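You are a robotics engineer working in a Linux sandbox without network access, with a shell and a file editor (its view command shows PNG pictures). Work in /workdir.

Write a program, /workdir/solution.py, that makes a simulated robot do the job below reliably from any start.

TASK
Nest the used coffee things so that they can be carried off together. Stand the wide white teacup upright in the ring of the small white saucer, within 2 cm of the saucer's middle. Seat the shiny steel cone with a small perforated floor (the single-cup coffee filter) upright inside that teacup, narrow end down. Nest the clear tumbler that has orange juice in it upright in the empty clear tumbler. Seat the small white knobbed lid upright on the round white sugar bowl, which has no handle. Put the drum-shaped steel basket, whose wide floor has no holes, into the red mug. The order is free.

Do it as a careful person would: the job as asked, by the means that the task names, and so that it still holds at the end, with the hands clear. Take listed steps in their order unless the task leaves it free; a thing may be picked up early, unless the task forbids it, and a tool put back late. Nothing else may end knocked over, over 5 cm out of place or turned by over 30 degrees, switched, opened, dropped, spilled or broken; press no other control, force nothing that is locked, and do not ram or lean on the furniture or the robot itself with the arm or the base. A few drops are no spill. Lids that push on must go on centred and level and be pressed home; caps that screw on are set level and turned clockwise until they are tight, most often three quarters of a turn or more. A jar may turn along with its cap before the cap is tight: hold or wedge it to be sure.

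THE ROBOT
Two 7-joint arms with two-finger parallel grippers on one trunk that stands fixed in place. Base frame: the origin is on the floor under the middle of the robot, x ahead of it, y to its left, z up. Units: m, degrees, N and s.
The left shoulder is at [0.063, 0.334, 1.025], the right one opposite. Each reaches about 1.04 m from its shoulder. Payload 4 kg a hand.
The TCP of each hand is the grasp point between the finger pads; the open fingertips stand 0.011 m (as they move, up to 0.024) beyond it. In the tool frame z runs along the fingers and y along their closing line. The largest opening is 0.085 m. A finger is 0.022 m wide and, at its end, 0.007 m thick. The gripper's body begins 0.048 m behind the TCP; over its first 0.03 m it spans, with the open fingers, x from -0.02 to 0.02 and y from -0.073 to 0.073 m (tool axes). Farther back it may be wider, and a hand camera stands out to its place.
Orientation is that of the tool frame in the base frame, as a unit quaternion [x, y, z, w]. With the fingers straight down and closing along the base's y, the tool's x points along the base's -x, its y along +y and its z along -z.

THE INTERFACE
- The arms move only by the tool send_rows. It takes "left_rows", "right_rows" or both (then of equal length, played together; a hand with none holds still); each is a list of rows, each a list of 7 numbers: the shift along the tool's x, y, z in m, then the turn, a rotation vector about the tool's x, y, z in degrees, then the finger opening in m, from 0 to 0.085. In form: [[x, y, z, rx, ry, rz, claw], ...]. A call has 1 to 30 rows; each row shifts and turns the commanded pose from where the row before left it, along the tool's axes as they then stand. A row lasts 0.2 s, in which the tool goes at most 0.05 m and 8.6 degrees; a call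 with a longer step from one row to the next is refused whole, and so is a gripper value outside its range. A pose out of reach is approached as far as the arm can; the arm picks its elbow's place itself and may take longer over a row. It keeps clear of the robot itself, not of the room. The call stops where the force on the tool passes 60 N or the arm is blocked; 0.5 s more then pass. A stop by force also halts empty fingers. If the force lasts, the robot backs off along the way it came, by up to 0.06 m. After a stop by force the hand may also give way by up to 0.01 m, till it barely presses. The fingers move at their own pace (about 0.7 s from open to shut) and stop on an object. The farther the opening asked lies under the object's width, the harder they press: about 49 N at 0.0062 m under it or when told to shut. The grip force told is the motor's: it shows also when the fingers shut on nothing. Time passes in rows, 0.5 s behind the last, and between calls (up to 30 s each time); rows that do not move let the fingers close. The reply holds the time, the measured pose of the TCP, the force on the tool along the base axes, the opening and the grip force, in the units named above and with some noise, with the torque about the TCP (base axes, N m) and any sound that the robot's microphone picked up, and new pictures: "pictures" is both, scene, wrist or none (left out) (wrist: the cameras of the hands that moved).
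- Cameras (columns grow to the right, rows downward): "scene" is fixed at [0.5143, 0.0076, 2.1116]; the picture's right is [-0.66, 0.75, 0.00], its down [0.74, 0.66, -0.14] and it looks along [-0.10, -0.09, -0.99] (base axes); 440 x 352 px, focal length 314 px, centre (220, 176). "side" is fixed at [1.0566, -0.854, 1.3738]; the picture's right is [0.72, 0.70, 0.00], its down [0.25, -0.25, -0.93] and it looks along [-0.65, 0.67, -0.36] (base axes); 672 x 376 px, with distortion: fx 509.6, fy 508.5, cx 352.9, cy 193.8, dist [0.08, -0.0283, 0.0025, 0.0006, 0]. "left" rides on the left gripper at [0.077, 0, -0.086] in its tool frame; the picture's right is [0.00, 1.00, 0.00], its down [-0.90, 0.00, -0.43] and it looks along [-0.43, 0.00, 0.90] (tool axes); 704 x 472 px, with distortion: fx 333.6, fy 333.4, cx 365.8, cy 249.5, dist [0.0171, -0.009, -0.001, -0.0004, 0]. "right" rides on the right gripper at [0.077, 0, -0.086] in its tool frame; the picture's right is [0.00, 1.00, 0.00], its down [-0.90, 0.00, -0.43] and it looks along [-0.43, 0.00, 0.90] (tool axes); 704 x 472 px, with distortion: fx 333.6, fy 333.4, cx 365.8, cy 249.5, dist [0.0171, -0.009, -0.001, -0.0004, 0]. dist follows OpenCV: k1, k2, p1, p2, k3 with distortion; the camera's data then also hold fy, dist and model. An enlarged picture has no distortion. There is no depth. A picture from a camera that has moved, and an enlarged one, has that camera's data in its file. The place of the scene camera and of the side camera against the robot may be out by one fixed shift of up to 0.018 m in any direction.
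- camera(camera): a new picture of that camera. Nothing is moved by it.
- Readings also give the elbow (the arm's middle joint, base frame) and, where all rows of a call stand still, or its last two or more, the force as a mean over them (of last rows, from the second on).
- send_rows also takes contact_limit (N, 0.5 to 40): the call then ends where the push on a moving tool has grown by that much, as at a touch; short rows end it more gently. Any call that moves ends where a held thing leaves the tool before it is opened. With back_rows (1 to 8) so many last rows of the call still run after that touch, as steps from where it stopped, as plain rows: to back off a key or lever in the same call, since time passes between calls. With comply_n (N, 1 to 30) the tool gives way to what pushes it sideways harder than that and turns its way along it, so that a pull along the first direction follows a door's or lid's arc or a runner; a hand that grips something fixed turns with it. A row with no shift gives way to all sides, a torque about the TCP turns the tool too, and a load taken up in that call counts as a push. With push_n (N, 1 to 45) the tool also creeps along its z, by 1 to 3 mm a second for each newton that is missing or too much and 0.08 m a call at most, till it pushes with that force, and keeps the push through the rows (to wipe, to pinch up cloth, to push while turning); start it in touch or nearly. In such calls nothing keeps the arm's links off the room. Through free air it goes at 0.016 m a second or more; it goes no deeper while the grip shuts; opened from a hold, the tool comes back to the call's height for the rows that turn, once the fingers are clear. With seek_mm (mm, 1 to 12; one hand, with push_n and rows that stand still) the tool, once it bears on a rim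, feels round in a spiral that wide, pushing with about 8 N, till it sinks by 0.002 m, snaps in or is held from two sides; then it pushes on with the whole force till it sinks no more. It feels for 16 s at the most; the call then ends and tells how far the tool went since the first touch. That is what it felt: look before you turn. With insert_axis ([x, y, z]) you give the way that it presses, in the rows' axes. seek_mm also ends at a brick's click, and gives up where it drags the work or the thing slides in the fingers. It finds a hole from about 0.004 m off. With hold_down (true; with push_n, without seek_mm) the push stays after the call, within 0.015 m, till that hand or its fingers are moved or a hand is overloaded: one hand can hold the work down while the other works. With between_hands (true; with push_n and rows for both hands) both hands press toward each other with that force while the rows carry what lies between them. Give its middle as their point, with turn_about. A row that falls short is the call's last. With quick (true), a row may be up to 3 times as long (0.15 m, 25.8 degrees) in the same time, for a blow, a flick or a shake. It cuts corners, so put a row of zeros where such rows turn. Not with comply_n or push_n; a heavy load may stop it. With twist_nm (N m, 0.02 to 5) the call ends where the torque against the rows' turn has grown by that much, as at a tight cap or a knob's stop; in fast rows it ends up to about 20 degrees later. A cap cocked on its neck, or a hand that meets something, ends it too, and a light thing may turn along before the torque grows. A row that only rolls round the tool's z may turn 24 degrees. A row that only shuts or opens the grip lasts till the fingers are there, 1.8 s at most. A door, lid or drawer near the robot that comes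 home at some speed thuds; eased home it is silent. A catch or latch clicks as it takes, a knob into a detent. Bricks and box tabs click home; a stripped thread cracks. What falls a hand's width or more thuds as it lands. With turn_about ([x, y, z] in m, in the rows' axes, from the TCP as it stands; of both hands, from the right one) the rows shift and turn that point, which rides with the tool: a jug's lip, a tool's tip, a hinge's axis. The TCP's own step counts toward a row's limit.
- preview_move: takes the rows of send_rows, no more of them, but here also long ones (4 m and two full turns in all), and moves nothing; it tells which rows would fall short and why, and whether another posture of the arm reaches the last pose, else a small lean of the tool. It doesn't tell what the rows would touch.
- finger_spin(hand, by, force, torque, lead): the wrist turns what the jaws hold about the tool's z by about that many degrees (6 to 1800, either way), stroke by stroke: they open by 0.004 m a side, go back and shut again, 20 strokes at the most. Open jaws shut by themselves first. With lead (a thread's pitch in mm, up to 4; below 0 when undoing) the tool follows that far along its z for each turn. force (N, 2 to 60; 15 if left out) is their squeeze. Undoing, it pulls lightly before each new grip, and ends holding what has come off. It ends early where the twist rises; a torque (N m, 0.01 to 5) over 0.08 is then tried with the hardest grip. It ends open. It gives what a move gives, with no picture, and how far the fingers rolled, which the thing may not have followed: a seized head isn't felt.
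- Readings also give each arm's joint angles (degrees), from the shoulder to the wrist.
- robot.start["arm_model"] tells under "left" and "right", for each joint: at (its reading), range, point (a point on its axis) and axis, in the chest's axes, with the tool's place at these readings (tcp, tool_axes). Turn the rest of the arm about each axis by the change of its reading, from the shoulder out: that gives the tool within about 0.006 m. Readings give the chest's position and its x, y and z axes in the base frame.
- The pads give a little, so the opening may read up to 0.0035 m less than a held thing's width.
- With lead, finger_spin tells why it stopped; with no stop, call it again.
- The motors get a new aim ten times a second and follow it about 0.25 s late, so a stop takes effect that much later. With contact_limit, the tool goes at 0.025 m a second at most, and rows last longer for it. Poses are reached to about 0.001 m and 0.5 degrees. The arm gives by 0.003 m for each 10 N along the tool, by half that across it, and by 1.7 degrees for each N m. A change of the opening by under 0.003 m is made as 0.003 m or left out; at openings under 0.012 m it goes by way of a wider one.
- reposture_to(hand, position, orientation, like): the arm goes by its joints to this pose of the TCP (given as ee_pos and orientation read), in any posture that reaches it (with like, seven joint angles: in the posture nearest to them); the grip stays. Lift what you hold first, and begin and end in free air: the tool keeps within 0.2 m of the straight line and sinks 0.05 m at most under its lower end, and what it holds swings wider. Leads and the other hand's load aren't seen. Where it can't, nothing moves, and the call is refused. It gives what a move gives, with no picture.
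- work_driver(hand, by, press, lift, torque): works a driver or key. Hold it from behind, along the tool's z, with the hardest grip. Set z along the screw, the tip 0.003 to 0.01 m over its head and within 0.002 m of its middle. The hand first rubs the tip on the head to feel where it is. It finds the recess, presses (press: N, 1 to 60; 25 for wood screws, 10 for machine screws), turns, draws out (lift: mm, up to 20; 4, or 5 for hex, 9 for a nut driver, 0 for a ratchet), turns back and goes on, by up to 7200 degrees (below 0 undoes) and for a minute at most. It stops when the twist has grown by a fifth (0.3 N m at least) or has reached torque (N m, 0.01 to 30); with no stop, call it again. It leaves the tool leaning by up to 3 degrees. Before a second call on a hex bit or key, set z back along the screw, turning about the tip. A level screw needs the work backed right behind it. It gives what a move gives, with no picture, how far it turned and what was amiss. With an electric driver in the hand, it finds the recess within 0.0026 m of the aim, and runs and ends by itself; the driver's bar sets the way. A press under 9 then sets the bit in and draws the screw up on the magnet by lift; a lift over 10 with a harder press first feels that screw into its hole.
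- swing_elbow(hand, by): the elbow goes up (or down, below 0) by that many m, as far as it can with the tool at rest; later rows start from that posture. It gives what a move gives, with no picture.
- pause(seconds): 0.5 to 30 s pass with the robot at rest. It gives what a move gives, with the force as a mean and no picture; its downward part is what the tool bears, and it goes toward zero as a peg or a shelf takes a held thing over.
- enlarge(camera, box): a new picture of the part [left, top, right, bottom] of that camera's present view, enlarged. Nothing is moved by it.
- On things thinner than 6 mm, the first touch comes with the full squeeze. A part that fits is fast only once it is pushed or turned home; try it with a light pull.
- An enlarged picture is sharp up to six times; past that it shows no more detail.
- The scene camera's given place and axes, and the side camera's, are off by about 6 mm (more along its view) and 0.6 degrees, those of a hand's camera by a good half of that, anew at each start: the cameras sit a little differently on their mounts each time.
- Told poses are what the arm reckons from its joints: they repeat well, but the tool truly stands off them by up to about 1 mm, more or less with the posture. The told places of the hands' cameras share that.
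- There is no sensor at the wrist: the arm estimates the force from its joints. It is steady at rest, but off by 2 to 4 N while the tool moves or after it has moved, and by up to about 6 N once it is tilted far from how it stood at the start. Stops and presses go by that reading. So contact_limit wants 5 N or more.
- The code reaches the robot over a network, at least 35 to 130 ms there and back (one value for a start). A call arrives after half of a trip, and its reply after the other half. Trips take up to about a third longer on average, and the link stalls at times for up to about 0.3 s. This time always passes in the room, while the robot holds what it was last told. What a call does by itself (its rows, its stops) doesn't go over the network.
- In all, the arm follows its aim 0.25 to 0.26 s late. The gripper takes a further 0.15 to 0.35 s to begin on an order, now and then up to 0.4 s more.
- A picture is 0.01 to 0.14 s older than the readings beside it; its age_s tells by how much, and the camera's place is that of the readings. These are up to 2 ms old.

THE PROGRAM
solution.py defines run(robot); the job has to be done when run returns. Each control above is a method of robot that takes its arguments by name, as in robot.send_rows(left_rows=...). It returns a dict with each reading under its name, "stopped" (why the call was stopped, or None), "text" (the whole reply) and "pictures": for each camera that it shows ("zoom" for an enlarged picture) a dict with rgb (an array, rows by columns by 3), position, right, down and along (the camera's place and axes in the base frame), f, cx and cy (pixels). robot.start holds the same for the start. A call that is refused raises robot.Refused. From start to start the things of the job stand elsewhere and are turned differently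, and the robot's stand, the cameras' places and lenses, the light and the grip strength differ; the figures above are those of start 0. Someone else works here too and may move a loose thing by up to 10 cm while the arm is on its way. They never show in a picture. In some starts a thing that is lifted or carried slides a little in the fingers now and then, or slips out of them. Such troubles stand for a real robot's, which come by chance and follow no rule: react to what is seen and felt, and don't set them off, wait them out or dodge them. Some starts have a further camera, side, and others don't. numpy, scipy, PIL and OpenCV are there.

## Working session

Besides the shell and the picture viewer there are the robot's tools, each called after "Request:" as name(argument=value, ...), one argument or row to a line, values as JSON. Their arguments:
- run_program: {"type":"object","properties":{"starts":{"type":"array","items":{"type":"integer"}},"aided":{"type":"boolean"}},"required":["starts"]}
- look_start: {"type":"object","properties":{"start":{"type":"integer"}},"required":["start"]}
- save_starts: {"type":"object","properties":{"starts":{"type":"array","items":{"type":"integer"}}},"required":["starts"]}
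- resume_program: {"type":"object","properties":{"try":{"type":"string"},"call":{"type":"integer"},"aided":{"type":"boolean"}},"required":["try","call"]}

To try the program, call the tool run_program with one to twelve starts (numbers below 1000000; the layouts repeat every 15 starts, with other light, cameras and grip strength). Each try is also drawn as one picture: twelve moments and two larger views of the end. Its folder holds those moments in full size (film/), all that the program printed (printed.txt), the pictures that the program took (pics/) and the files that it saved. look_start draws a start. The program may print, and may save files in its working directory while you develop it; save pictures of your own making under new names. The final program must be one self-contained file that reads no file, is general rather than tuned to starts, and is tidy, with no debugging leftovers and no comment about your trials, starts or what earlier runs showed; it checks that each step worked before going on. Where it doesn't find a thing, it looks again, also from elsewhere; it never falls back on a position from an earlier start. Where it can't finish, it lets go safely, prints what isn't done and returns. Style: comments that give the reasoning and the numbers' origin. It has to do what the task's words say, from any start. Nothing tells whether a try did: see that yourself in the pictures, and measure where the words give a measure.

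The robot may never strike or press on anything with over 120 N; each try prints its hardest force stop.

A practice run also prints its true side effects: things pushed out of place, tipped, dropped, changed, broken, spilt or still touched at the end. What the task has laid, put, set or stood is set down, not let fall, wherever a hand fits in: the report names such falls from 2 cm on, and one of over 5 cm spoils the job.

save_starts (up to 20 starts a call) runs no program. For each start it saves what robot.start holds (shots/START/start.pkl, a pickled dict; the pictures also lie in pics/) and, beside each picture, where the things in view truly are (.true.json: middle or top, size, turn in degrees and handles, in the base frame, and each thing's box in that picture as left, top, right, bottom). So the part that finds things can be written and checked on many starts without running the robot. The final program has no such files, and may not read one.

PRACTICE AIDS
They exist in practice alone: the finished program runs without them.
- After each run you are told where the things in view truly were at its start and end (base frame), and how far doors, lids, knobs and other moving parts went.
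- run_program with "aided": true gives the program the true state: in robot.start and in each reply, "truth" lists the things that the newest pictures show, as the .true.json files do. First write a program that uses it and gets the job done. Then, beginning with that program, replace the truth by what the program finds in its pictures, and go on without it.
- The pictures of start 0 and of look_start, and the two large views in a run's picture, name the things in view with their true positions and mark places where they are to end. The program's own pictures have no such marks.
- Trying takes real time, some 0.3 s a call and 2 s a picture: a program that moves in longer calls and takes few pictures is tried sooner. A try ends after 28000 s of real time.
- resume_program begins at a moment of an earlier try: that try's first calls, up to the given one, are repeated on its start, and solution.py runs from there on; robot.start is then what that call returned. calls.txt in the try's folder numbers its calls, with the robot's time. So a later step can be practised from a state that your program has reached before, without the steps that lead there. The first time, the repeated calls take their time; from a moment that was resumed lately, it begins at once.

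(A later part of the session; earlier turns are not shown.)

Request:
run_program(
  starts=[2000,2001,2002,2003,2004,2005,2006,2007,2008,2009,2010,2011],
  aided=false,
)

```text
start 2000: the program ran to its end; ended at 275 s after 175 calls; force stops 0; side effects: none; picture: runs/052_start2000/film.png
truly, at the start (base frame, m): teacup middle [0.444, 0.386, 0.941], turned -90.0 degrees; saucer middle [0.578, 0.157, 0.92], turned 5.0 degrees; single filter basket middle [0.432, 0.061, 0.923], turned -26.0 degrees; teacup top [0.444, 0.398, 0.917], turned -90.0 degrees; sugar bowl lid middle [0.46, -0.07, 0.928], turned -90.0 degrees; sugar bowl middle [0.584, -0.018, 0.942], turned -33.0 degrees; tumbler middle [0.519, -0.17, 0.956], turned 5.0 degrees; tumbler middle [0.477, -0.492, 0.956], turned 140.0 degrees; blind filter basket middle [0.626, -0.219, 0.922], turned -3.0 degrees; mug middle [0.55, -0.366, 0.957], turned 9.0 degrees
truly, at the end (base frame, m): teacup middle [0.575, 0.144, 0.947], turned -105.0 degrees; saucer middle [0.578, 0.157, 0.92], turned 5.0 degrees; single filter basket middle [0.578, 0.157, 0.936], turned -22.0 degrees; teacup top [0.579, 0.156, 0.923], turned -105.0 degrees; sugar bowl lid middle [0.584, -0.018, 0.986], turned -60.0 degrees; sugar bowl middle [0.584, -0.018, 0.942], turned -33.0 degrees; tumbler middle [0.477, -0.492, 1.03], turned -10.0 degrees; tumbler middle [0.477, -0.492, 0.956], turned 140.0 degrees; blind filter basket middle [0.532, -0.369, 0.965], turned 12.0 degrees; mug middle [0.55, -0.366, 0.957], turned 9.0 degrees; grinder brush middle [0.677, 0.651, 0.92], turned -88.0 degrees; sponge middle [0.695, -0.67, 0.926]
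truly, parts that move: power button slides from 0 (shut) to 2 (open) mm: -0 at the start, -0 to -0 on the way, -0 at the end; one-cup button slides from 0 (shut) to 2 (open) mm: -0 at the start, -0 to -0 on the way, -0 at the end; two-cup button slides from 0 (shut) to 2 (open) mm: -0 at the start, -0 to -0 on the way, -0 at the end; hot water button slides from 0 (shut) to 2 (open) mm: -0 at the start, -0 to -0 on the way, -0 at the end; kitchen scale tare button slides from 0 (shut) to 2 (open) mm: -0 at the start, -0 to -0 on the way, -0 at the end; steam knob turns from 0 (shut) to 90 (open) degrees: 0 at the start, 0 to 0 on the way, 0 at the end; steam wand turns from 0 (shut) to 38 (open) degrees: -0 at the start, -0 to -0 on the way, -0 at the end

start 2001: the program ran to its end; ended at 286 s after 176 calls; force stops 0; side effects: none; picture: runs/052_start2001/film.png
truly, at the start (base frame, m): teacup middle [0.428, 0.287, 0.941], turned -90.0 degrees; saucer middle [0.58, 0.18, 0.92], turned -90.0 degrees; single filter basket middle [0.449, 0.059, 0.923], turned -79.0 degrees; teacup top [0.428, 0.299, 0.917], turned -90.0 degrees; sugar bowl lid middle [0.423, -0.077, 0.928], turned -170.0 degrees; sugar bowl middle [0.58, -0.04, 0.942], turned 5.0 degrees; tumbler middle [0.489, -0.219, 0.956], turned -173.0 degrees; tumbler middle [0.453, -0.47, 0.956], turned -74.0 degrees; blind filter basket middle [0.622, -0.158, 0.922], turned 95.0 degrees; mug middle [0.566, -0.619, 0.957], turned 71.0 degrees
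truly, at the end (base frame, m): teacup middle [0.581, 0.168, 0.947], turned -91.0 degrees; saucer middle [0.58, 0.18, 0.92], turned -90.0 degrees; single filter basket middle [0.58, 0.179, 0.936], turned -78.0 degrees; teacup top [0.581, 0.18, 0.923], turned -91.0 degrees; sugar bowl lid middle [0.58, -0.04, 0.986], turned -170.0 degrees; sugar bowl middle [0.58, -0.04, 0.942], turned 5.0 degrees; tumbler middle [0.453, -0.47, 1.03], turned -178.0 degrees; tumbler middle [0.453, -0.47, 0.956], turned -73.0 degrees; blind filter basket middle [0.559, -0.633, 0.935], turned 110.0 degrees; mug middle [0.566, -0.619, 0.957], turned 71.0 degrees; grinder brush middle [0.677, 0.651, 0.92], turned -88.0 degrees; sponge middle [0.695, -0.67, 0.926]
truly, parts that move: power button slides from 0 (shut) to 2 (open) mm: -0 at the start, -0 to -0 on the way, -0 at the end; one-cup button slides from 0 (shut) to 2 (open) mm: -0 at the start, -0 to -0 on the way, -0 at the end; two-cup button slides from 0 (shut) to 2 (open) mm: -0 at the start, -0 to -0 on the way, -0 at the end; grind size dial turns from 0 (shut) to 120 (open) degrees: 60 at the start, 60 to 60 on the way, 60 at the end; hot water button slides from 0 (shut) to 2 (open) mm: -0 at the start, -0 to -0 on the way, -0 at the end; kitchen scale tare button slides from 0 (shut) to 2 (open) mm: -0 at the start, -0 to -0 on the way, -0 at the end; steam knob turns from 0 (shut) to 90 (open) degrees: 0 at the start, 0 to 0 on the way, 0 at the end; steam wand turns from 0 (shut) to 38 (open) degrees: -0 at the start, -0 to -0 on the way, -0 at the end

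start 2002: the program ran to its end; ended at 266 s after 174 calls; force stops 0; side effects: none; picture: runs/052_start2002/film.png
truly, at the start (base frame, m): teacup middle [0.455, 0.646, 0.941], turned -90.0 degrees; saucer middle [0.654, 0.388, 0.92], turned -172.0 degrees; single filter basket middle [0.602, 0.144, 0.923], turned -81.0 degrees; teacup top [0.455, 0.658, 0.917], turned -90.0 degrees; sugar bowl lid middle [0.436, 0.049, 0.928], turned -126.0 degrees; sugar bowl middle [0.567, 0.027, 0.942], turned 15.0 degrees; tumbler middle [0.46, -0.112, 0.956], turned -144.0 degrees; tumbler middle [0.437, -0.244, 0.956], turned -14.0 degrees; blind filter basket middle [0.609, -0.098, 0.922], turned 114.0 degrees; mug middle [0.505, -0.371, 0.957], turned -30.0 degrees
truly, at the end (base frame, m): teacup middle [0.652, 0.379, 0.947], turned -104.0 degrees; saucer middle [0.654, 0.388, 0.92], turned -172.0 degrees; single filter basket middle [0.656, 0.392, 0.936], turned -67.0 degrees; teacup top [0.655, 0.391, 0.923], turned -104.0 degrees; sugar bowl lid middle [0.567, 0.027, 0.986], turned -127.0 degrees; sugar bowl middle [0.567, 0.027, 0.942], turned 15.0 degrees; tumbler middle [0.437, -0.244, 1.03], turned -142.0 degrees; tumbler middle [0.437, -0.244, 0.956], turned -13.0 degrees; blind filter basket middle [0.486, -0.364, 0.945], turned 124.0 degrees; mug middle [0.505, -0.371, 0.957], turned -30.0 degrees; sponge middle [0.695, -0.57, 0.926]; teaspoon middle [0.695, 0.57, 0.917], turned -87.0 degrees
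truly, parts that move: one-cup button slides from 0 (shut) to 2 (open) mm: -0 at the start, -0 to -0 on the way, -0 at the end; power button slides from 0 (shut) to 2 (open) mm: -0 at the start, -0 to -0 on the way, -0 at the end; two-cup button slides from 0 (shut) to 2 (open) mm: -0 at the start, -0 to -0 on the way, -0 at the end; hot water button slides from 0 (shut) to 2 (open) mm: -0 at the start, -0 to -0 on the way, -0 at the end; grind size dial turns from 0 (shut) to 120 (open) degrees: 60 at the start, 60 to 60 on the way, 60 at the end; kitchen scale tare button slides from 0 (shut) to 2 (open) mm: -0 at the start, -0 to -0 on the way, -0 at the end; steam knob turns from 0 (shut) to 90 (open) degrees: 0 at the start, 0 to 0 on the way, 0 at the end; steam wand turns from 0 (shut) to 38 (open) degrees: -0 at the start, -0 to -0 on the way, -0 at the end

start 2003: the program ran to its end; ended at 270 s after 175 calls; force stops 0; side effects: none; picture: runs/052_start2003/film.png
truly, at the start (base frame, m): teacup middle [0.536, 0.519, 0.941], turned -90.0 degrees; saucer middle [0.58, 0.18, 0.92], turned -90.0 degrees; single filter basket middle [0.614, 0.041, 0.923], turned -49.0 degrees; teacup top [0.536, 0.531, 0.917], turned -90.0 degrees; sugar bowl lid middle [0.443, 0.032, 0.928], turned -89.0 degrees; sugar bowl middle [0.594, -0.123, 0.942], turned 4.0 degrees; tumbler middle [0.49, -0.188, 0.956], turned -179.0 degrees; tumbler middle [0.629, -0.404, 0.956], turned -150.0 degrees; blind filter basket middle [0.62, -0.239, 0.922], turned -3.0 degrees; mug middle [0.531, -0.555, 0.957], turned 33.0 degrees
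truly, at the end (base frame, m): teacup middle [0.576, 0.168, 0.947], turned -108.0 degrees; saucer middle [0.58, 0.18, 0.92], turned -90.0 degrees; single filter basket middle [0.579, 0.178, 0.936], turned -48.0 degrees; teacup top [0.58, 0.179, 0.923], turned -108.0 degrees; sugar bowl lid middle [0.593, -0.124, 0.986], turned -89.0 degrees; sugar bowl middle [0.594, -0.123, 0.942], turned 4.0 degrees; tumbler middle [0.629, -0.404, 1.03], turned 166.0 degrees; tumbler middle [0.629, -0.404, 0.956], turned -150.0 degrees; blind filter basket middle [0.515, -0.565, 0.965], turned 28.0 degrees; mug middle [0.531, -0.555, 0.957], turned 33.0 degrees; grinder brush middle [0.677, 0.651, 0.92], turned -88.0 degrees; sponge middle [0.695, -0.67, 0.926]
truly, parts that move: kitchen scale tare button slides from 0 (shut) to 2 (open) mm: -0 at the start, -0 to -0 on the way, -0 at the end; steam knob turns from 0 (shut) to 90 (open) degrees: 0 at the start, 0 to 0 on the way, 0 at the end; steam wand turns from 0 (shut) to 38 (open) degrees: -0 at the start, -0 to -0 on the way, -0 at the end

start 2004: the program ran to its end; ended at 274 s after 177 calls; force stops 0; side effects: none; picture: runs/052_start2004/film.png
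truly, at the start (base frame, m): teacup middle [0.631, 0.483, 0.941], turned -90.0 degrees; saucer middle [0.506, 0.295, 0.92], turned 90.0 degrees; single filter basket middle [0.553, 0.086, 0.923], turned 147.0 degrees; teacup top [0.631, 0.495, 0.917], turned -90.0 degrees; sugar bowl lid middle [0.51, -0.02, 0.928], turned -90.0 degrees; sugar bowl middle [0.67, 0.043, 0.942], turned 3.0 degrees; tumbler middle [0.497, -0.129, 0.956], turned 117.0 degrees; tumbler middle [0.524, -0.485, 0.956], turned -161.0 degrees; blind filter basket middle [0.655, -0.145, 0.922], turned 147.0 degrees; mug middle [0.635, -0.333, 0.957], turned 4.0 degrees
truly, at the end (base frame, m): teacup middle [0.506, 0.283, 0.947], turned -93.0 degrees; saucer middle [0.506, 0.295, 0.92], turned 90.0 degrees; single filter basket middle [0.508, 0.295, 0.936], turned 150.0 degrees; teacup top [0.507, 0.295, 0.923], turned -93.0 degrees; sugar bowl lid middle [0.67, 0.042, 0.986], turned -75.0 degrees; sugar bowl middle [0.67, 0.043, 0.942], turned 3.0 degrees; tumbler middle [0.524, -0.485, 1.03], turned 101.0 degrees; tumbler middle [0.524, -0.485, 0.956], turned -161.0 degrees; blind filter basket middle [0.619, -0.338, 0.935], turned 149.0 degrees; mug middle [0.633, -0.334, 0.957], turned 11.0 degrees
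truly, parts that move: power button slides from 0 (shut) to 2 (open) mm: -0 at the start, -0 to -0 on the way, -0 at the end; one-cup button slides from 0 (shut) to 2 (open) mm: -0 at the start, -0 to -0 on the way, -0 at the end; two-cup button slides from 0 (shut) to 2 (open) mm: -0 at the start, -0 to -0 on the way, -0 at the end; hot water button slides from 0 (shut) to 2 (open) mm: -0 at the start, -0 to -0 on the way, -0 at the end; grind size dial turns from 0 (shut) to 120 (open) degrees: 60 at the start, 60 to 60 on the way, 60 at the end; steam knob turns from 0 (shut) to 90 (open) degrees: 0 at the start, 0 to 0 on the way, 0 at the end; kitchen scale tare button slides from 0 (shut) to 2 (open) mm: -0 at the start, -0 to -0 on the way, -0 at the end; steam wand turns from 0 (shut) to 38 (open) degrees: -0 at the start, -0 to -0 on the way, -0 at the end

start 2005: the program ran to its end; ended at 287 s after 175 calls; force stops 0; side effects: none; picture: runs/052_start2005/film.png
truly, at the start (base frame, m): teacup middle [0.537, 0.575, 0.941], turned -90.0 degrees; saucer middle [0.487, 0.4, 0.92], turned -42.0 degrees; single filter basket middle [0.574, 0.039, 0.923], turned -158.0 degrees; teacup top [0.537, 0.587, 0.917], turned -90.0 degrees; sugar bowl lid middle [0.513, 0.203, 0.928], turned -21.0 degrees; sugar bowl middle [0.609, -0.072, 0.942], turned -97.0 degrees; tumbler middle [0.466, -0.128, 0.956], turned -75.0 degrees; tumbler middle [0.445, -0.403, 0.956], turned -107.0 degrees; blind filter basket middle [0.611, -0.189, 0.922], turned -51.0 degrees; mug middle [0.585, -0.462, 0.957], turned -36.0 degrees
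truly, at the end (base frame, m): teacup middle [0.485, 0.391, 0.947], turned -105.0 degrees; saucer middle [0.487, 0.4, 0.92], turned -42.0 degrees; single filter basket middle [0.488, 0.401, 0.936], turned -144.0 degrees; teacup top [0.488, 0.402, 0.923], turned -105.0 degrees; sugar bowl lid middle [0.609, -0.073, 0.986], turned -21.0 degrees; sugar bowl middle [0.609, -0.072, 0.942], turned -97.0 degrees; tumbler middle [0.445, -0.404, 1.03], turned -83.0 degrees; tumbler middle [0.446, -0.404, 0.956], turned -106.0 degrees; blind filter basket middle [0.574, -0.449, 0.935], turned -4.0 degrees; mug middle [0.586, -0.461, 0.957], turned -37.0 degrees; sponge middle [0.695, -0.62, 0.926]; teaspoon middle [0.695, 0.52, 0.917], turned -87.0 degrees; grinder brush middle [0.677, 0.701, 0.92], turned -88.0 degrees
truly, parts that move: power button slides from 0 (shut) to 2 (open) mm: -0 at the start, -0 to -0 on the way, -0 at the end; one-cup button slides from 0 (shut) to 2 (open) mm: -0 at the start, -0 to -0 on the way, -0 at the end; two-cup button slides from 0 (shut) to 2 (open) mm: -0 at the start, -0 to -0 on the way, -0 at the end; hot water button slides from 0 (shut) to 2 (open) mm: -0 at the start, -0 to -0 on the way, -0 at the end; grind size dial turns from 0 (shut) to 120 (open) degrees: 60 at the start, 60 to 60 on the way, 60 at the end; kitchen scale tare button slides from 0 (shut) to 2 (open) mm: -0 at the start, -0 to -0 on the way, -0 at the end; steam knob turns from 0 (shut) to 90 (open) degrees: 0 at the start, 0 to 0 on the way, 0 at the end; steam wand turns from 0 (shut) to 38 (open) degrees: -0 at the start, -0 to -0 on the way, -0 at the end

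start 2006: the program ran to its end; ended at 293 s after 185 calls; force stops 0; side effects: none; picture: runs/052_start2006/film.png
truly, at the start (base frame, m): teacup middle [0.445, 0.489, 0.941], turned -90.0 degrees; saucer middle [0.458, 0.301, 0.92], turned -82.0 degrees; single filter basket middle [0.569, 0.083, 0.923], turned -94.0 degrees; teacup top [0.445, 0.501, 0.917], turned -90.0 degrees; sugar bowl lid middle [0.451, -0.02, 0.928], turned -1.0 degrees; sugar bowl middle [0.455, 0.152, 0.942], turned -4.0 degrees; tumbler middle [0.455, -0.159, 0.956], turned 72.0 degrees; tumbler middle [0.441, -0.421, 0.956], turned -19.0 degrees; blind filter basket middle [0.618, -0.169, 0.922], turned -84.0 degrees; mug middle [0.586, -0.464, 0.957], turned 27.0 degrees
truly, at the end (base frame, m): teacup middle [0.457, 0.289, 0.947], turned -95.0 degrees; saucer middle [0.458, 0.301, 0.92], turned -82.0 degrees; single filter basket middle [0.458, 0.299, 0.936], turned -94.0 degrees; teacup top [0.458, 0.301, 0.923], turned -95.0 degrees; sugar bowl lid middle [0.456, 0.152, 0.986], turned -1.0 degrees; sugar bowl middle [0.455, 0.152, 0.942], turned -4.0 degrees; tumbler middle [0.442, -0.421, 1.03], turned 58.0 degrees; tumbler middle [0.441, -0.421, 0.956], turned -19.0 degrees; blind filter basket middle [0.573, -0.472, 0.935], turned -104.0 degrees; mug middle [0.586, -0.464, 0.957], turned 27.0 degrees; sponge middle [0.695, -0.62, 0.926]; teaspoon middle [0.695, 0.52, 0.917], turned -87.0 degrees; grinder brush middle [0.677, 0.701, 0.92], turned -88.0 degrees
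truly, parts that move: power button slides from 0 (shut) to 2 (open) mm: -0 at the start, -0 to -0 on the way, -0 at the end; one-cup button slides from 0 (shut) to 2 (open) mm: -0 at the start, -0 to -0 on the way, -0 at the end; two-cup button slides from 0 (shut) to 2 (open) mm: -0 at the start, -0 to -0 on the way, -0 at the end; hot water button slides from 0 (shut) to 2 (open) mm: -0 at the start, -0 to -0 on the way, -0 at the end; kitchen scale tare button slides from 0 (shut) to 2 (open) mm: -0 at the start, -0 to -0 on the way, -0 at the end; steam knob turns from 0 (shut) to 90 (open) degrees: 0 at the start, 0 to 0 on the way, 0 at the end; steam wand turns from 0 (shut) to 38 (open) degrees: -0 at the start, -0 to -0 on the way, -0 at the end; top drawer slides from 0 (shut) to 475 (open) mm: 0 at the start, 0 to 0 on the way, 0 at the end
Setback: the teacup is not where it was.

start 2007: the program ran to its end; ended at 316 s after 204 calls; force stops 0; side effects: none; picture: runs/052_start2007/film.png
truly, at the start (base frame, m): teacup middle [0.613, 0.372, 0.941], turned -90.0 degrees; saucer middle [0.737, 0.223, 0.92], turned -91.0 degrees; single filter basket middle [0.502, 0.141, 0.923], turned 131.0 degrees; teacup top [0.613, 0.384, 0.917], turned -90.0 degrees; sugar bowl lid middle [0.559, 0.0, 0.928], turned -111.0 degrees; sugar bowl middle [0.672, 0.018, 0.942], turned -179.0 degrees; tumbler middle [0.52, -0.138, 0.956], turned -127.0 degrees; tumbler middle [0.655, -0.394, 0.956], turned 166.0 degrees; blind filter basket middle [0.673, -0.151, 0.922], turned -80.0 degrees; mug middle [0.494, -0.415, 0.957], turned -173.0 degrees
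truly, at the end (base frame, m): teacup middle [0.738, 0.212, 0.947], turned -90.0 degrees; saucer middle [0.737, 0.223, 0.92], turned -91.0 degrees; single filter basket middle [0.738, 0.225, 0.936], turned 129.0 degrees; teacup top [0.738, 0.224, 0.923], turned -90.0 degrees; sugar bowl lid middle [0.672, 0.017, 0.986], turned -111.0 degrees; sugar bowl middle [0.672, 0.018, 0.942], turned -179.0 degrees; tumbler middle [0.655, -0.394, 1.03], turned -141.0 degrees; tumbler middle [0.655, -0.394, 0.956], turned 167.0 degrees; blind filter basket middle [0.529, -0.476, 0.965], turned -96.0 degrees; mug middle [0.511, -0.478, 0.957], turned -172.0 degrees
truly, parts that move: power button slides from 0 (shut) to 2 (open) mm: -0 at the start, -0 to -0 on the way, -0 at the end; one-cup button slides from 0 (shut) to 2 (open) mm: -0 at the start, -0 to -0 on the way, -0 at the end; two-cup button slides from 0 (shut) to 2 (open) mm: -0 at the start, -0 to -0 on the way, -0 at the end; hot water button slides from 0 (shut) to 2 (open) mm: -0 at the start, -0 to -0 on the way, -0 at the end; grind size dial turns from 0 (shut) to 120 (open) degrees: 60 at the start, 60 to 60 on the way, 60 at the end; steam knob turns from 0 (shut) to 90 (open) degrees: 0 at the start, 0 to 0 on the way, 0 at the end; kitchen scale tare button slides from 0 (shut) to 2 (open) mm: -0 at the start, -0 to -0 on the way, -0 at the end; steam wand turns from 0 (shut) to 38 (open) degrees: -0 at the start, -0 to -0 on the way, -0 at the end
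Setback: the red mug is not where it was.

start 2008: the program ran to its end; ended at 276 s after 178 calls; force stops 0; side effects: none; picture: runs/052_start2008/film.png
truly, at the start (base frame, m): teacup middle [0.492, 0.46, 0.941], turned -90.0 degrees; saucer middle [0.58, 0.28, 0.92], turned -90.0 degrees; single filter basket middle [0.472, -0.011, 0.923], turned 105.0 degrees; teacup top [0.492, 0.472, 0.917], turned -90.0 degrees; sugar bowl lid middle [0.622, -0.07, 0.928], turned -99.0 degrees; sugar bowl middle [0.595, 0.054, 0.942], turned 25.0 degrees; tumbler middle [0.418, -0.131, 0.956], turned -90.0 degrees; tumbler middle [0.452, -0.239, 0.956], turned 83.0 degrees; blind filter basket middle [0.516, -0.137, 0.922], turned -22.0 degrees; mug middle [0.605, -0.39, 0.957], turned -75.0 degrees
truly, at the end (base frame, m): teacup middle [0.576, 0.267, 0.947], turned -104.0 degrees; saucer middle [0.58, 0.28, 0.92], turned -90.0 degrees; single filter basket middle [0.578, 0.278, 0.936], turned 90.0 degrees; teacup top [0.579, 0.278, 0.923], turned -104.0 degrees; sugar bowl lid middle [0.595, 0.054, 0.986], turned -103.0 degrees; sugar bowl middle [0.595, 0.054, 0.942], turned 25.0 degrees; tumbler middle [0.452, -0.239, 1.03], turned -96.0 degrees; tumbler middle [0.452, -0.239, 0.956], turned 83.0 degrees; blind filter basket middle [0.6, -0.373, 0.965], turned -38.0 degrees; mug middle [0.605, -0.39, 0.957], turned -75.0 degrees; sponge middle [0.695, -0.57, 0.926]; teaspoon middle [0.695, 0.57, 0.917], turned -87.0 degrees
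truly, parts that move: one-cup button slides from 0 (shut) to 2 (open) mm: -0 at the start, -0 to -0 on the way, -0 at the end; power button slides from 0 (shut) to 2 (open) mm: -0 at the start, -0 to -0 on the way, -0 at the end; two-cup button slides from 0 (shut) to 2 (open) mm: -0 at the start, -0 to -0 on the way, -0 at the end; hot water button slides from 0 (shut) to 2 (open) mm: -0 at the start, -0 to -0 on the way, -0 at the end; grind size dial turns from 0 (shut) to 120 (open) degrees: 60 at the start, 60 to 60 on the way, 60 at the end; kitchen scale tare button slides from 0 (shut) to 2 (open) mm: -0 at the start, -0 to -0 on the way, -0 at the end; steam knob turns from 0 (shut) to 90 (open) degrees: 0 at the start, 0 to 0 on the way, 0 at the end; base cupboard door turns from 0 (shut) to 108 (open) degrees: 0 at the start, 0 to 0 on the way, 0 at the end

start 2009: the program ran to its end; ended at 288 s after 191 calls; force stops 0; side effects: none; picture: runs/052_start2009/film.png
truly, at the start (base frame, m): teacup middle [0.611, 0.563, 0.941], turned -90.0 degrees; saucer middle [0.564, 0.288, 0.92], turned -177.0 degrees; single filter basket middle [0.467, 0.145, 0.923], turned -175.0 degrees; teacup top [0.611, 0.575, 0.917], turned -90.0 degrees; sugar bowl lid middle [0.482, -0.004, 0.928], turned 149.0 degrees; sugar bowl middle [0.619, 0.115, 0.942], turned 7.0 degrees; tumbler middle [0.451, -0.122, 0.956], turned 23.0 degrees; tumbler middle [0.567, -0.228, 0.956], turned -85.0 degrees; blind filter basket middle [0.609, -0.076, 0.922], turned 42.0 degrees; mug middle [0.477, -0.482, 0.957], turned 9.0 degrees
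truly, at the end (base frame, m): teacup middle [0.56, 0.275, 0.947], turned -107.0 degrees; saucer middle [0.564, 0.288, 0.92], turned -177.0 degrees; single filter basket middle [0.563, 0.286, 0.936], turned -178.0 degrees; teacup top [0.564, 0.286, 0.923], turned -107.0 degrees; sugar bowl lid middle [0.619, 0.115, 0.986], turned -168.0 degrees; sugar bowl middle [0.619, 0.115, 0.942], turned 6.0 degrees; tumbler middle [0.567, -0.228, 1.03], turned 23.0 degrees; tumbler middle [0.567, -0.228, 0.956], turned -85.0 degrees; blind filter basket middle [0.461, -0.487, 0.935], turned 33.0 degrees; mug middle [0.477, -0.483, 0.957], turned 10.0 degrees; sponge middle [0.695, -0.57, 0.926]; teaspoon middle [0.695, 0.57, 0.917], turned -87.0 degrees
truly, parts that move: power button slides from 0 (shut) to 2 (open) mm: -0 at the start, -0 to -0 on the way, -0 at the end; one-cup button slides from 0 (shut) to 2 (open) mm: -0 at the start, -0 to -0 on the way, -0 at the end; two-cup button slides from 0 (shut) to 2 (open) mm: -0 at the start, -0 to -0 on the way, -0 at the end; hot water button slides from 0 (shut) to 2 (open) mm: -0 at the start, -0 to -0 on the way, -0 at the end; grind size dial turns from 0 (shut) to 120 (open) degrees: 60 at the start, 60 to 60 on the way, 60 at the end; kitchen scale tare button slides from 0 (shut) to 2 (open) mm: -0 at the start, -0 to -0 on the way, -0 at the end; steam knob turns from 0 (shut) to 90 (open) degrees: 0 at the start, 0 to 0 on the way, 0 at the end; steam wand turns from 0 (shut) to 38 (open) degrees: -0 at the start, -0 to -0 on the way, -0 at the end
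Setback: the lid was not between the fingers.

start 2010: the program ran to its end; ended at 271 s after 173 calls; force stops 0; side effects: none; picture: runs/052_start2010/film.png
truly, at the start (base frame, m): teacup middle [0.485, 0.399, 0.941], turned -90.0 degrees; saucer middle [0.645, 0.253, 0.92], turned -50.0 degrees; single filter basket middle [0.48, 0.199, 0.923], turned -100.0 degrees; teacup top [0.485, 0.411, 0.917], turned -90.0 degrees; sugar bowl lid middle [0.481, -0.026, 0.928], turned 36.0 degrees; sugar bowl middle [0.634, 0.049, 0.942], turned 65.0 degrees; tumbler middle [0.555, -0.194, 0.956], turned 64.0 degrees; tumbler middle [0.481, -0.442, 0.956], turned -146.0 degrees; blind filter basket middle [0.643, -0.087, 0.922], turned -84.0 degrees; mug middle [0.55, -0.573, 0.957], turned -174.0 degrees
truly, at the end (base frame, m): teacup middle [0.643, 0.243, 0.947], turned -105.0 degrees; saucer middle [0.645, 0.253, 0.92], turned -50.0 degrees; single filter basket middle [0.645, 0.254, 0.936], turned -99.0 degrees; teacup top [0.646, 0.255, 0.923], turned -105.0 degrees; sugar bowl lid middle [0.634, 0.049, 0.986], turned 36.0 degrees; sugar bowl middle [0.634, 0.049, 0.942], turned 65.0 degrees; tumbler middle [0.481, -0.442, 1.031], turned 48.0 degrees; tumbler middle [0.481, -0.442, 0.956], turned -146.0 degrees; blind filter basket middle [0.568, -0.571, 0.966], turned -115.0 degrees; mug middle [0.55, -0.573, 0.957], turned -174.0 degrees
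truly, parts that move: power button slides from 0 (shut) to 2 (open) mm: -0 at the start, -0 to -0 on the way, -0 at the end; one-cup button slides from 0 (shut) to 2 (open) mm: -0 at the start, -0 to -0 on the way, -0 at the end; two-cup button slides from 0 (shut) to 2 (open) mm: -0 at the start, -0 to -0 on the way, -0 at the end; hot water button slides from 0 (shut) to 2 (open) mm: -0 at the start, -0 to -0 on the way, -0 at the end; steam knob turns from 0 (shut) to 90 (open) degrees: 0 at the start, 0 to 0 on the way, 0 at the end; kitchen scale tare button slides from 0 (shut) to 2 (open) mm: -0 at the start, -0 to -0 on the way, -0 at the end; steam wand turns from 0 (shut) to 38 (open) degrees: -0 at the start, -0 to -0 on the way, -0 at the end

start 2011: the program ran to its end; ended at 269 s after 175 calls; force stops 0; side effects: none; picture: runs/052_start2011/film.png
truly, at the start (base frame, m): teacup middle [0.473, 0.188, 0.941], turned -90.0 degrees; saucer middle [0.654, 0.212, 0.92], turned 103.0 degrees; single filter basket middle [0.557, 0.039, 0.923], turned -105.0 degrees; teacup top [0.473, 0.2, 0.917], turned -90.0 degrees; sugar bowl lid middle [0.51, -0.084, 0.928], turned 13.0 degrees; sugar bowl middle [0.662, -0.07, 0.942], turned -175.0 degrees; tumbler middle [0.476, -0.23, 0.956], turned -169.0 degrees; tumbler middle [0.586, -0.554, 0.956], turned 171.0 degrees; blind filter basket middle [0.668, -0.179, 0.922], turned -117.0 degrees; mug middle [0.683, -0.319, 0.957], turned 42.0 degrees
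truly, at the end (base frame, m): teacup middle [0.655, 0.201, 0.947], turned -92.0 degrees; saucer middle [0.654, 0.212, 0.92], turned 103.0 degrees; single filter basket middle [0.656, 0.212, 0.936], turned -90.0 degrees; teacup top [0.656, 0.213, 0.923], turned -92.0 degrees; sugar bowl lid middle [0.663, -0.069, 0.986], turned 13.0 degrees; sugar bowl middle [0.662, -0.07, 0.942], turned -175.0 degrees; tumbler middle [0.586, -0.554, 1.03], turned 177.0 degrees; tumbler middle [0.586, -0.554, 0.956], turned 171.0 degrees; blind filter basket middle [0.67, -0.331, 0.965], turned -71.0 degrees; mug middle [0.683, -0.319, 0.957], turned 42.0 degrees
truly, parts that move: power button slides from 0 (shut) to 2 (open) mm: -0 at the start, -0 to -0 on the way, -0 at the end; one-cup button slides from 0 (shut) to 2 (open) mm: -0 at the start, -0 to -0 on the way, -0 at the end; two-cup button slides from 0 (shut) to 2 (open) mm: -0 at the start, -0 to -0 on the way, -0 at the end; grind size dial turns from 0 (shut) to 120 (open) degrees: 60 at the start, 60 to 60 on the way, 60 at the end; hot water button slides from 0 (shut) to 2 (open) mm: -0 at the start, -0 to -0 on the way, -0 at the end; grind button slides from 0 (shut) to 2 (open) mm: -0 at the start, -0 to -0 on the way, -0 at the end; kitchen scale tare button slides from 0 (shut) to 2 (open) mm: -0 at the start, -0 to -0 on the way, -0 at the end; top drawer slides from 0 (shut) to 475 (open) mm: 0 at the start, 0 to 0 on the way, 0 at the end
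```

```bash
cd /workdir && for s in 2000 2001 2002 2003 2004 2005 2006 2007 2008 2009 2010 2011; do echo "== $s: $(cat runs/052_start$s/printed.txt | tr '\n' '|')"; done; ls runs/052_start2007 runs/052_start2007/film; sed -n 420,1048p solution.py | head -330
```

```text
== 2000: 
== 2001: 
== 2002: 
== 2003: 
== 2004: 
== 2005: 
== 2006: Setback: the teacup is not where it was.|
== 2007: Setback: the red mug is not where it was.|
== 2008: 
== 2009: Setback: the lid was not between the fingers.|
== 2010: 
== 2011: 
runs/052_start2007:
calls.txt
film
film.png
pics
printed.txt
solution.py

runs/052_start2007/film:
00_0s.png
01_21s.png
02_43s.png
03_57s.png
04_100s.png
05_121s.png
06_144s.png
07_170s.png
08_202s.png
09_226s.png
10_269s.png
11_316s.png
            best, best_score = thing, score
            if kind == "teacup":
                thing.handle = handle_bearing(thing, near)
    return best


# ---------------------------------------------------------------------------------------------
# Moving
# ---------------------------------------------------------------------------------------------

UPPER_ARM, FOREARM, WRIST = 0.4208, 0.3143, 0.3095  # link lengths, from the robot's arm model
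SHOULDERS = {"left": np.array([0.063, 0.334, 1.025]), "right": np.array([0.063, -0.334, 1.025])}
FINGERS_DOWN = np.diag([-1.0, 1.0, -1.0])


class Setback(Exception):
    """A step did not work out; the job goes on from a fresh look."""


def tool_frame(yaw, pitch=0.0, roll=0.0):
    """Fingers down, turned by yaw. Pitch tips them toward the camera's side, roll toward a finger's."""
    return (Rotation.from_euler("z", yaw, degrees=True).as_matrix() @ FINGERS_DOWN
            @ Rotation.from_euler("YX", [pitch, roll], degrees=True).as_matrix())


class Hand:
    """One arm, moved to poses that are given in the base frame."""

    def __init__(self, robot, name):
        self.robot, self.name, self.shoulder = robot, name, SHOULDERS[name]
        self.side = np.sign(self.shoulder[1])
        self.mount = np.zeros(6)
        self.read(robot.start)
        self.gap_asked = min(self.gap, OPEN)
        # Kind, foot and axis of the held thing in the tool frame: as it was gripped, and as last seen.
        self.gripped = self.carried = None

    def read(self, reply):
        self.tcp = np.array(reply[self.name + "_ee_pos"], float)
        self.tool = Rotation.from_quat(reply[self.name + "_orientation"]).as_matrix()
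        self.gap = reply[self.name + "_finger_gap"]
        self.winding = abs(reply[self.name + "_joint angles"][2])

    def in_base(self, kind, foot, axis):
        return Thing(kind, self.tcp + self.tool @ foot, self.tool @ axis)

    @property
    def load(self):
        """The held thing as it now hangs, or None."""
        return self.carried and self.in_base(*self.carried)

    @load.setter
    def load(self, thing):
        self.carried = thing and (thing.kind, (thing.foot - self.tcp) @ self.tool, thing.axis @ self.tool)

    def pose_for(self, foot, tool):
        """TCP and tool axes, near those given, at which the load stands upright with its foot there."""
        _, foot_in_tool, axis_in_tool = self.carried
        tool = turn_between(tool @ axis_in_tool, UP) @ tool
        return foot - tool @ foot_in_tool, tool

    def view(self, reply=None):
        reply = reply or self.robot.camera(camera=self.name)
        return View(reply["pictures"][self.name], self.name, self.tcp, self.tool, self.gap, self.mount)

    def angles(self, tcp, tool):
        """Yaw, pitch and roll. The wrist's stop lies where the yaw is the arm's own bearing, so the
        yaw is counted up from there and a turn between two poses never crosses it."""
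        yaw, pitch, roll = Rotation.from_matrix(tool @ FINGERS_DOWN).as_euler("ZYX", degrees=True)
        arm = bearing(tcp - self.shoulder)
        return np.array([arm + (yaw - arm) % 360, pitch, -roll])

    def reaches(self, tcp, tool):
        """With the elbow up: the arm stays just short of straight, the wrist within its 117 degrees of bend."""
        to_wrist = tcp - WRIST * tool[:, 2] - self.shoulder
        span = np.linalg.norm(to_wrist)
        if not 0.3 < span < UPPER_ARM + FOREARM - 0.01:
            return False
        slope = np.arcsin(to_wrist[2] / span) - np.arccos(
            (FOREARM ** 2 + span ** 2 - UPPER_ARM ** 2) / (2 * FOREARM * span))
        forearm = np.cos(slope) * heading(bearing(to_wrist)) + np.sin(slope) * UP
        return forearm @ tool[:, 2] > np.cos(np.radians(114))

    def leaned(self, tcp, tool):
        """The tool's axes, with the fingers leaning outward as little as it takes to reach the point."""
        hinge = heading(bearing(tcp - self.shoulder) - 90)
        for lean in range(0, 40, 2):
            tried = Rotation.from_rotvec(lean * hinge, degrees=True).as_matrix() @ tool
            if self.reaches(tcp, tried):
                return tried
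        return tool

    def send(self, rows, **options):
        """Play the rows; returns why they were stopped, or None."""
        for first in range(0, len(rows), 30):
            try:
                reply = self.robot.send_rows(**{self.name + "_rows": rows[first:first + 30]}, **options)
            except self.robot.Refused as refusal:
                raise Setback(f"the {self.name} arm refused a move: {refusal}") from refusal
            self.read(reply)
            if reply["stopped"]:
                return reply["stopped"]
        return None

    def rows_to(self, tcp, tool, shares):
        """Rows that end at these shares of the straight way to the pose."""
        start, goal = self.angles(self.tcp, self.tool), self.angles(tcp, tool)
        rows, place, axes = [], self.tcp, self.tool
        for share in shares:
            next_place = self.tcp + share * (tcp - self.tcp)
            next_axes = tool_frame(*(start + share * (goal - start)))
            turn = Rotation.from_matrix(axes.T @ next_axes).as_rotvec(degrees=True)
            rows.append([*((next_place - place) @ axes).tolist(), *turn.tolist(), float(self.gap_asked)])
            place, axes = next_place, next_axes
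        return rows

    def move(self, tcp, tool=None, step=0.045):
        """Go through free air, by at most that step a row."""
        tool = self.leaned(tcp, self.tool if tool is None else tool)
        turn = np.abs(self.angles(tcp, tool) - self.angles(self.tcp, self.tool)).sum()
        count = max(np.linalg.norm(tcp - self.tcp) / step, turn / 8.4)
        # A load is eased in and out, on a cosine whose top speed is pi / 2 times its mean.
        count = int(count * (np.pi / 2 if self.carried else 1)) + 1
        shares = np.arange(1, count + 1) / count
        stopped = self.send(self.rows_to(tcp, tool, (1 - np.cos(np.pi * shares)) / 2 if self.carried else shares))
        if stopped:
            raise Setback(f"the {self.name} arm was stopped: {stopped}")
        if np.linalg.norm(tcp - self.tcp) > 0.01:
            raise Setback(f"the {self.name} arm fell short")

    def feel(self, tcp, tool=None, step=0.002):
        """Go slowly till the pose or a touch; returns whether something was touched.

        6 N lies just above the noise of the force reading.
        """
        count = int(np.linalg.norm(tcp - self.tcp) / step) + 1
        rows = self.rows_to(tcp, self.tool if tool is None else tool, np.arange(1, count + 1) / count)
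        return bool(self.send(rows, contact_limit=6))

    def fingers(self, gap):
        self.gap_asked = gap
        self.send([[0, 0, 0, 0, 0, 0, gap]] * 3)

    def unwind(self):
        """Go back to the plain posture, with the whole arm in one upright plane.

        While the upper arm stands upright, joints 1 and 3 turn about one line and can creep against
        each other till one meets its stop.
        """
        plain = [float(-self.side * bearing(self.tcp - self.shoulder)), 15, 0, 70, 0, 95, 0]
        with suppress(self.robot.Refused):
            self.read(self.robot.reposture_to(hand=self.name, position=self.tcp.tolist(), like=plain,
                                              orientation=Rotation.from_matrix(self.tool).as_quat().tolist()))


# ---------------------------------------------------------------------------------------------
# Planning
# ---------------------------------------------------------------------------------------------

# How a thing is taken. The hand aims at the point that lies `height` over the thing's foot and
# `aside` from its axis, and puts that point `depth` beyond the TCP. The fingers come with the
# opening `enter` and go to `hold`; `width` is what they then read. The thing may hang askew by
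# about `swing`. Each grip is as deep as the thing allows, so that a slide does not lose it.
Grip = namedtuple("Grip", "height aside depth roll pitches enter hold width swing")
GRIPS = {
    # The teacup is wider than the hand opens: pinch its wall, rolled with its flare. The tips go
    # 0.027 m deep, which is still over the cone's flange if that should sit in it.
    "teacup": Grip(0.0624, 0.0425, -0.003, 8, (0, 15), 0.030, 0.0, 0.0048, 4),
    # No finger fits between a basket and its host, so the fingers spread inside the basket. Their
    # joints give, which makes a soft hold that the opening does not show. The tips go down to the
    # basket's floor or taper, where the upright wall bears on their backs. They come and go all
    # but shut, so that their corners stay 0.004 m clear of the cone's neck and cannot jam in it.
    "cone": Grip(0.0145, 0.0, fingertip(0.037), 0, (0, 10), 0.008, 0.037, None, 3),
    "drum": Grip(0.0064, 0.0, fingertip(0.037), 0, (0, 10), 0.008, 0.037, None, 3),
    # The knob lies 0.01 m up the pads, which keeps the tips off the dome. The lid hangs level from it.
    "lid": Grip(0.031, 0.0, 0.014, 0, (10, 20), 0.040, 0.0, 0.0195, 0),
    # The tumbler all but fills the open hand and would hang by two points of its rim, so its wall
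    # is pinched too. The rim lies at the pads' upper end, and the tips stay 0.03 m over the juice.
    "juice": Grip(0.092, 0.038, -0.010, 3, (0, 15), 0.030, 0.0, 0.0048, 4),
}

# Where a thing ends, in the order of work: hosts before what they carry, the tallest stack last.
# Seated, its foot is `height` over the host's; one that stops over `slack` higher has missed the
# opening. It may be seen `play` off the host's axis and leaning by `tilt`.
Seat = namedtuple("Seat", "host height slack play tilt")
SEATS = {
    "teacup": Seat("saucer", 0.006, 0.0035, 0.010, 5),
    # The knuckles of a pitched hand meet the cup's rim up to 0.01 m short, which the slack takes
    # in. Caught on that rim by its flange, the cone would be 0.029 m short.
    "cone": Seat("teacup", 0.007, 0.015, 0.008, 8),
    # Caught on the bowl's rim, the lid's skirt holds it 0.007 m higher; let go, it leans by 8 degrees.
    "lid": Seat("bowl", 0.058, 0.0045, 0.004, 5.5),
    # This is as deep as the knuckles let the hand into the mug. The basket then wedges 0.009 m
    # lower or, a little aslant, glides on to the floor; any way of lying in the mug will do.
    # Its flange can catch on the mug's rim 0.018 m short, which the slack takes in.
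    "drum": Seat("mug", 0.0536, 0.022, None, None),
    # The tumblers hardly taper, so one wedges in the other after 0.018 m. Off the middle, its foot
    # can catch on the wall 0.006 m short, which the slack takes in.
    "juice": Seat("glass", 0.074, 0.0095, 0.010, 10),
}

# The gripper's body, its camera and the box opposite, as points in the tool frame.
HAND_BODY = np.vstack([box_corners((-0.02, 0.02), (-0.04, 0.0, 0.04), [-0.048]),
                       box_corners((-0.055, 0.0, 0.05, 0.10), (-0.035, 0.035), [-0.075])])


def hand_points(tcp, tool, gap):
    return tcp + np.vstack(finger_parts(gap) + [HAND_BODY]) @ tool.T


def clearance(points, thing, body=True):
    """How far the points stay from the thing's handle and body, each taken as an upright cylinder."""
    cylinders = [(thing.foot, thing.shape.radius, thing.shape.height)] if body else []
    if thing.shape.handle:
        reach, height = thing.shape.handle
        if thing.handle is None:
            cylinders.append((thing.foot, reach, height))
        else:
            cylinders.append((thing.foot + (reach - 0.015) * heading(thing.handle), 0.015, height))
    return min((np.maximum(apart(points, foot) - radius, points[:, 2] - foot[2] - height).min()
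                for foot, radius, height in cylinders), default=np.inf)


def overlap(kind):
    """How far the fingertips reach down past the thing's top."""
    grip = GRIPS[kind]
    return fingertip(grip.width or grip.hold) - grip.depth + SHAPES[kind].height - grip.height


def grip_pose(thing, yaw, pitch, side):
    """TCP and tool axes that take the thing; side tells at which finger a pinched thing hangs."""
    grip, lean = GRIPS[thing.kind], turn_between(UP, thing.axis)
    tool = lean @ tool_frame(yaw, pitch, -side * grip.roll)
    aim = thing.at(grip.height) - side * grip.aside * lean @ tool_frame(yaw)[:, 1]
    return aim - grip.depth * tool[:, 2], tool


def pose_cost(hand, tcp, tool, gap, handled, others):
    """Low for a pose with room round the hand and the wrist far from its stop; infinite out of reach."""
    yaw = hand.angles(tcp, tool)[0] - bearing(tcp - hand.shoulder)
    # Reach is also needed 0.03 m higher, where the fingers or the load come free.
    if abs(yaw - 180) > 150 or not hand.reaches(tcp + 0.03 * UP, tool):
        return np.inf
    points = hand_points(tcp, tool, gap)
    room = min([clearance(points, other) for other in others] + [clearance(points, handled, False)])
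    return (max(0.0, 0.03 - room) / 0.01) ** 2 + ((yaw - 180) / 120) ** 2


def seated(kind, host):
    return Thing(kind, host.at(SEATS[kind].height))


def plan(hands, thing, host, others):
    """The best hand for a move, its stance (yaw, pitch, side) for taking, and its axes for placing."""
    grip, goal = GRIPS[thing.kind], seated(thing.kind, host)
    yaws = np.arange(0, 360, 15)
    best_cost, best = np.inf, None
    for hand, pitch, side in product(hands, grip.pitches, (1, -1) if grip.aside else (1,)):
        take, put = (np.array([pose_cost(hand, *grip_pose(at, yaw, pitch, side), grip.enter, handled, rest)
                               for yaw in yaws])
                     for at, handled, rest in ((thing, thing, others + [host]), (goal, host, others)))
        turn = (yaws[:, None] - yaws + 180) % 360 - 180
        stretch = sum(apart(at.foot, hand.shoulder) for at in (thing, host))
        # The smaller pitch holds more surely; the greater is there for its longer reach.
        cost = take[:, None] + put + (turn / 120) ** 2 + 3 * stretch + 0.5 * pitch
        first, second = np.unravel_index(np.argmin(cost), cost.shape)
        if cost[first, second] < best_cost:
            best_cost = cost[first, second]
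            best = hand, (yaws[first], pitch, side), grip_pose(goal, yaws[second], pitch, side)[1]
    if best is None:
        raise Setback(f"no hand reaches both the {thing.shape.label} and the {host.shape.label}")
    return best


# ---------------------------------------------------------------------------------------------
# The job
# ---------------------------------------------------------------------------------------------

# The left hand's poses for the survey (x, y, z, yaw, pitch); the right hand takes their mirror
# images. They show each place in reach two to five times. The differing yaws and pitches are what
# separates a camera's mounting error from the counter's height.
SURVEY = [(0.50, 0.08, 1.24, 120, 30), (0.55, 0.07, 1.24, 180, 22), (0.48, 0.28, 1.20, 180, 0),
          (0.42, 0.38, 1.22, 215, 45), (0.48, 0.52, 1.24, 145, 20), (0.46, 0.54, 1.24, 225, 15),
          (0.48, 0.52, 1.24, 270, 22)]
PARK = (0.38, 0.56, 1.22, 215, 0)  # out of the other arm's way and over the tallest stack
WORKSPACE = ((0.55, 0.0), (0.32, 0.85))  # middle and half size of what the arms reach
HOVER = 0.09  # from this far over its grip, a thing shows whole past the fingers
SHIFTED = 0.10  # how far the other worker may have moved a thing
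# Lid, basket and tumbler have about 0.002 m of play in their hosts. Where looking does not find
# the way in, the aim goes round by a good half of that play.
NUDGES = [np.zeros(3), *0.0012 * heading([0, 180, 60, 240, 120, 300])]
# The tries (shift, turn) that free a load which has caught inside its host. A soft hold gives away
# about half of a shift. The tumblers are not quite round: some 8 degrees of turn ease a tight fit.
HOPS = {"drum": [(2 * nudge, 0) for nudge in NUDGES[1:]], "juice": list(zip(NUDGES, cycle((8, -8, 0))))}


class Job:
    def __init__(self, robot):
        self.robot = robot
        self.hands = [Hand(robot, name) for name in SHOULDERS]
        self.counter = None
        self.things = {}  # each kind where it was last seen
        self.missing = set(SHAPES)  # kinds that have to be looked for before they are used
        self.given_up = set()  # kinds that were looked for everywhere in vain
        self.done = set()  # kinds that were seen to sit in their hosts

    # -- what is known

    def riders(self, kind):
        """The kind itself and all that sits in or on it."""
        return {kind}.union(*(self.riders(rider) for rider in self.done if SEATS[rider].host == kind))

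    def others(self, *kinds):
        left_out = set().union(*map(self.riders, kinds))
        return [thing for kind, thing in self.things.items() if kind not in left_out]

    def note(self, thing):
        self.things[thing.kind] = thing
        self.missing.discard(thing.kind)

    def doubt(self, kind, why):
        """Give up the step: the thing and all on it have to be found anew."""
        unsure = self.riders(kind)
        self.missing |= unsure
        self.done -= unsure
        raise Setback(f"the {SHAPES[kind].label} {why}")

    # -- getting about

    def safe_height(self, hand, goal):
```

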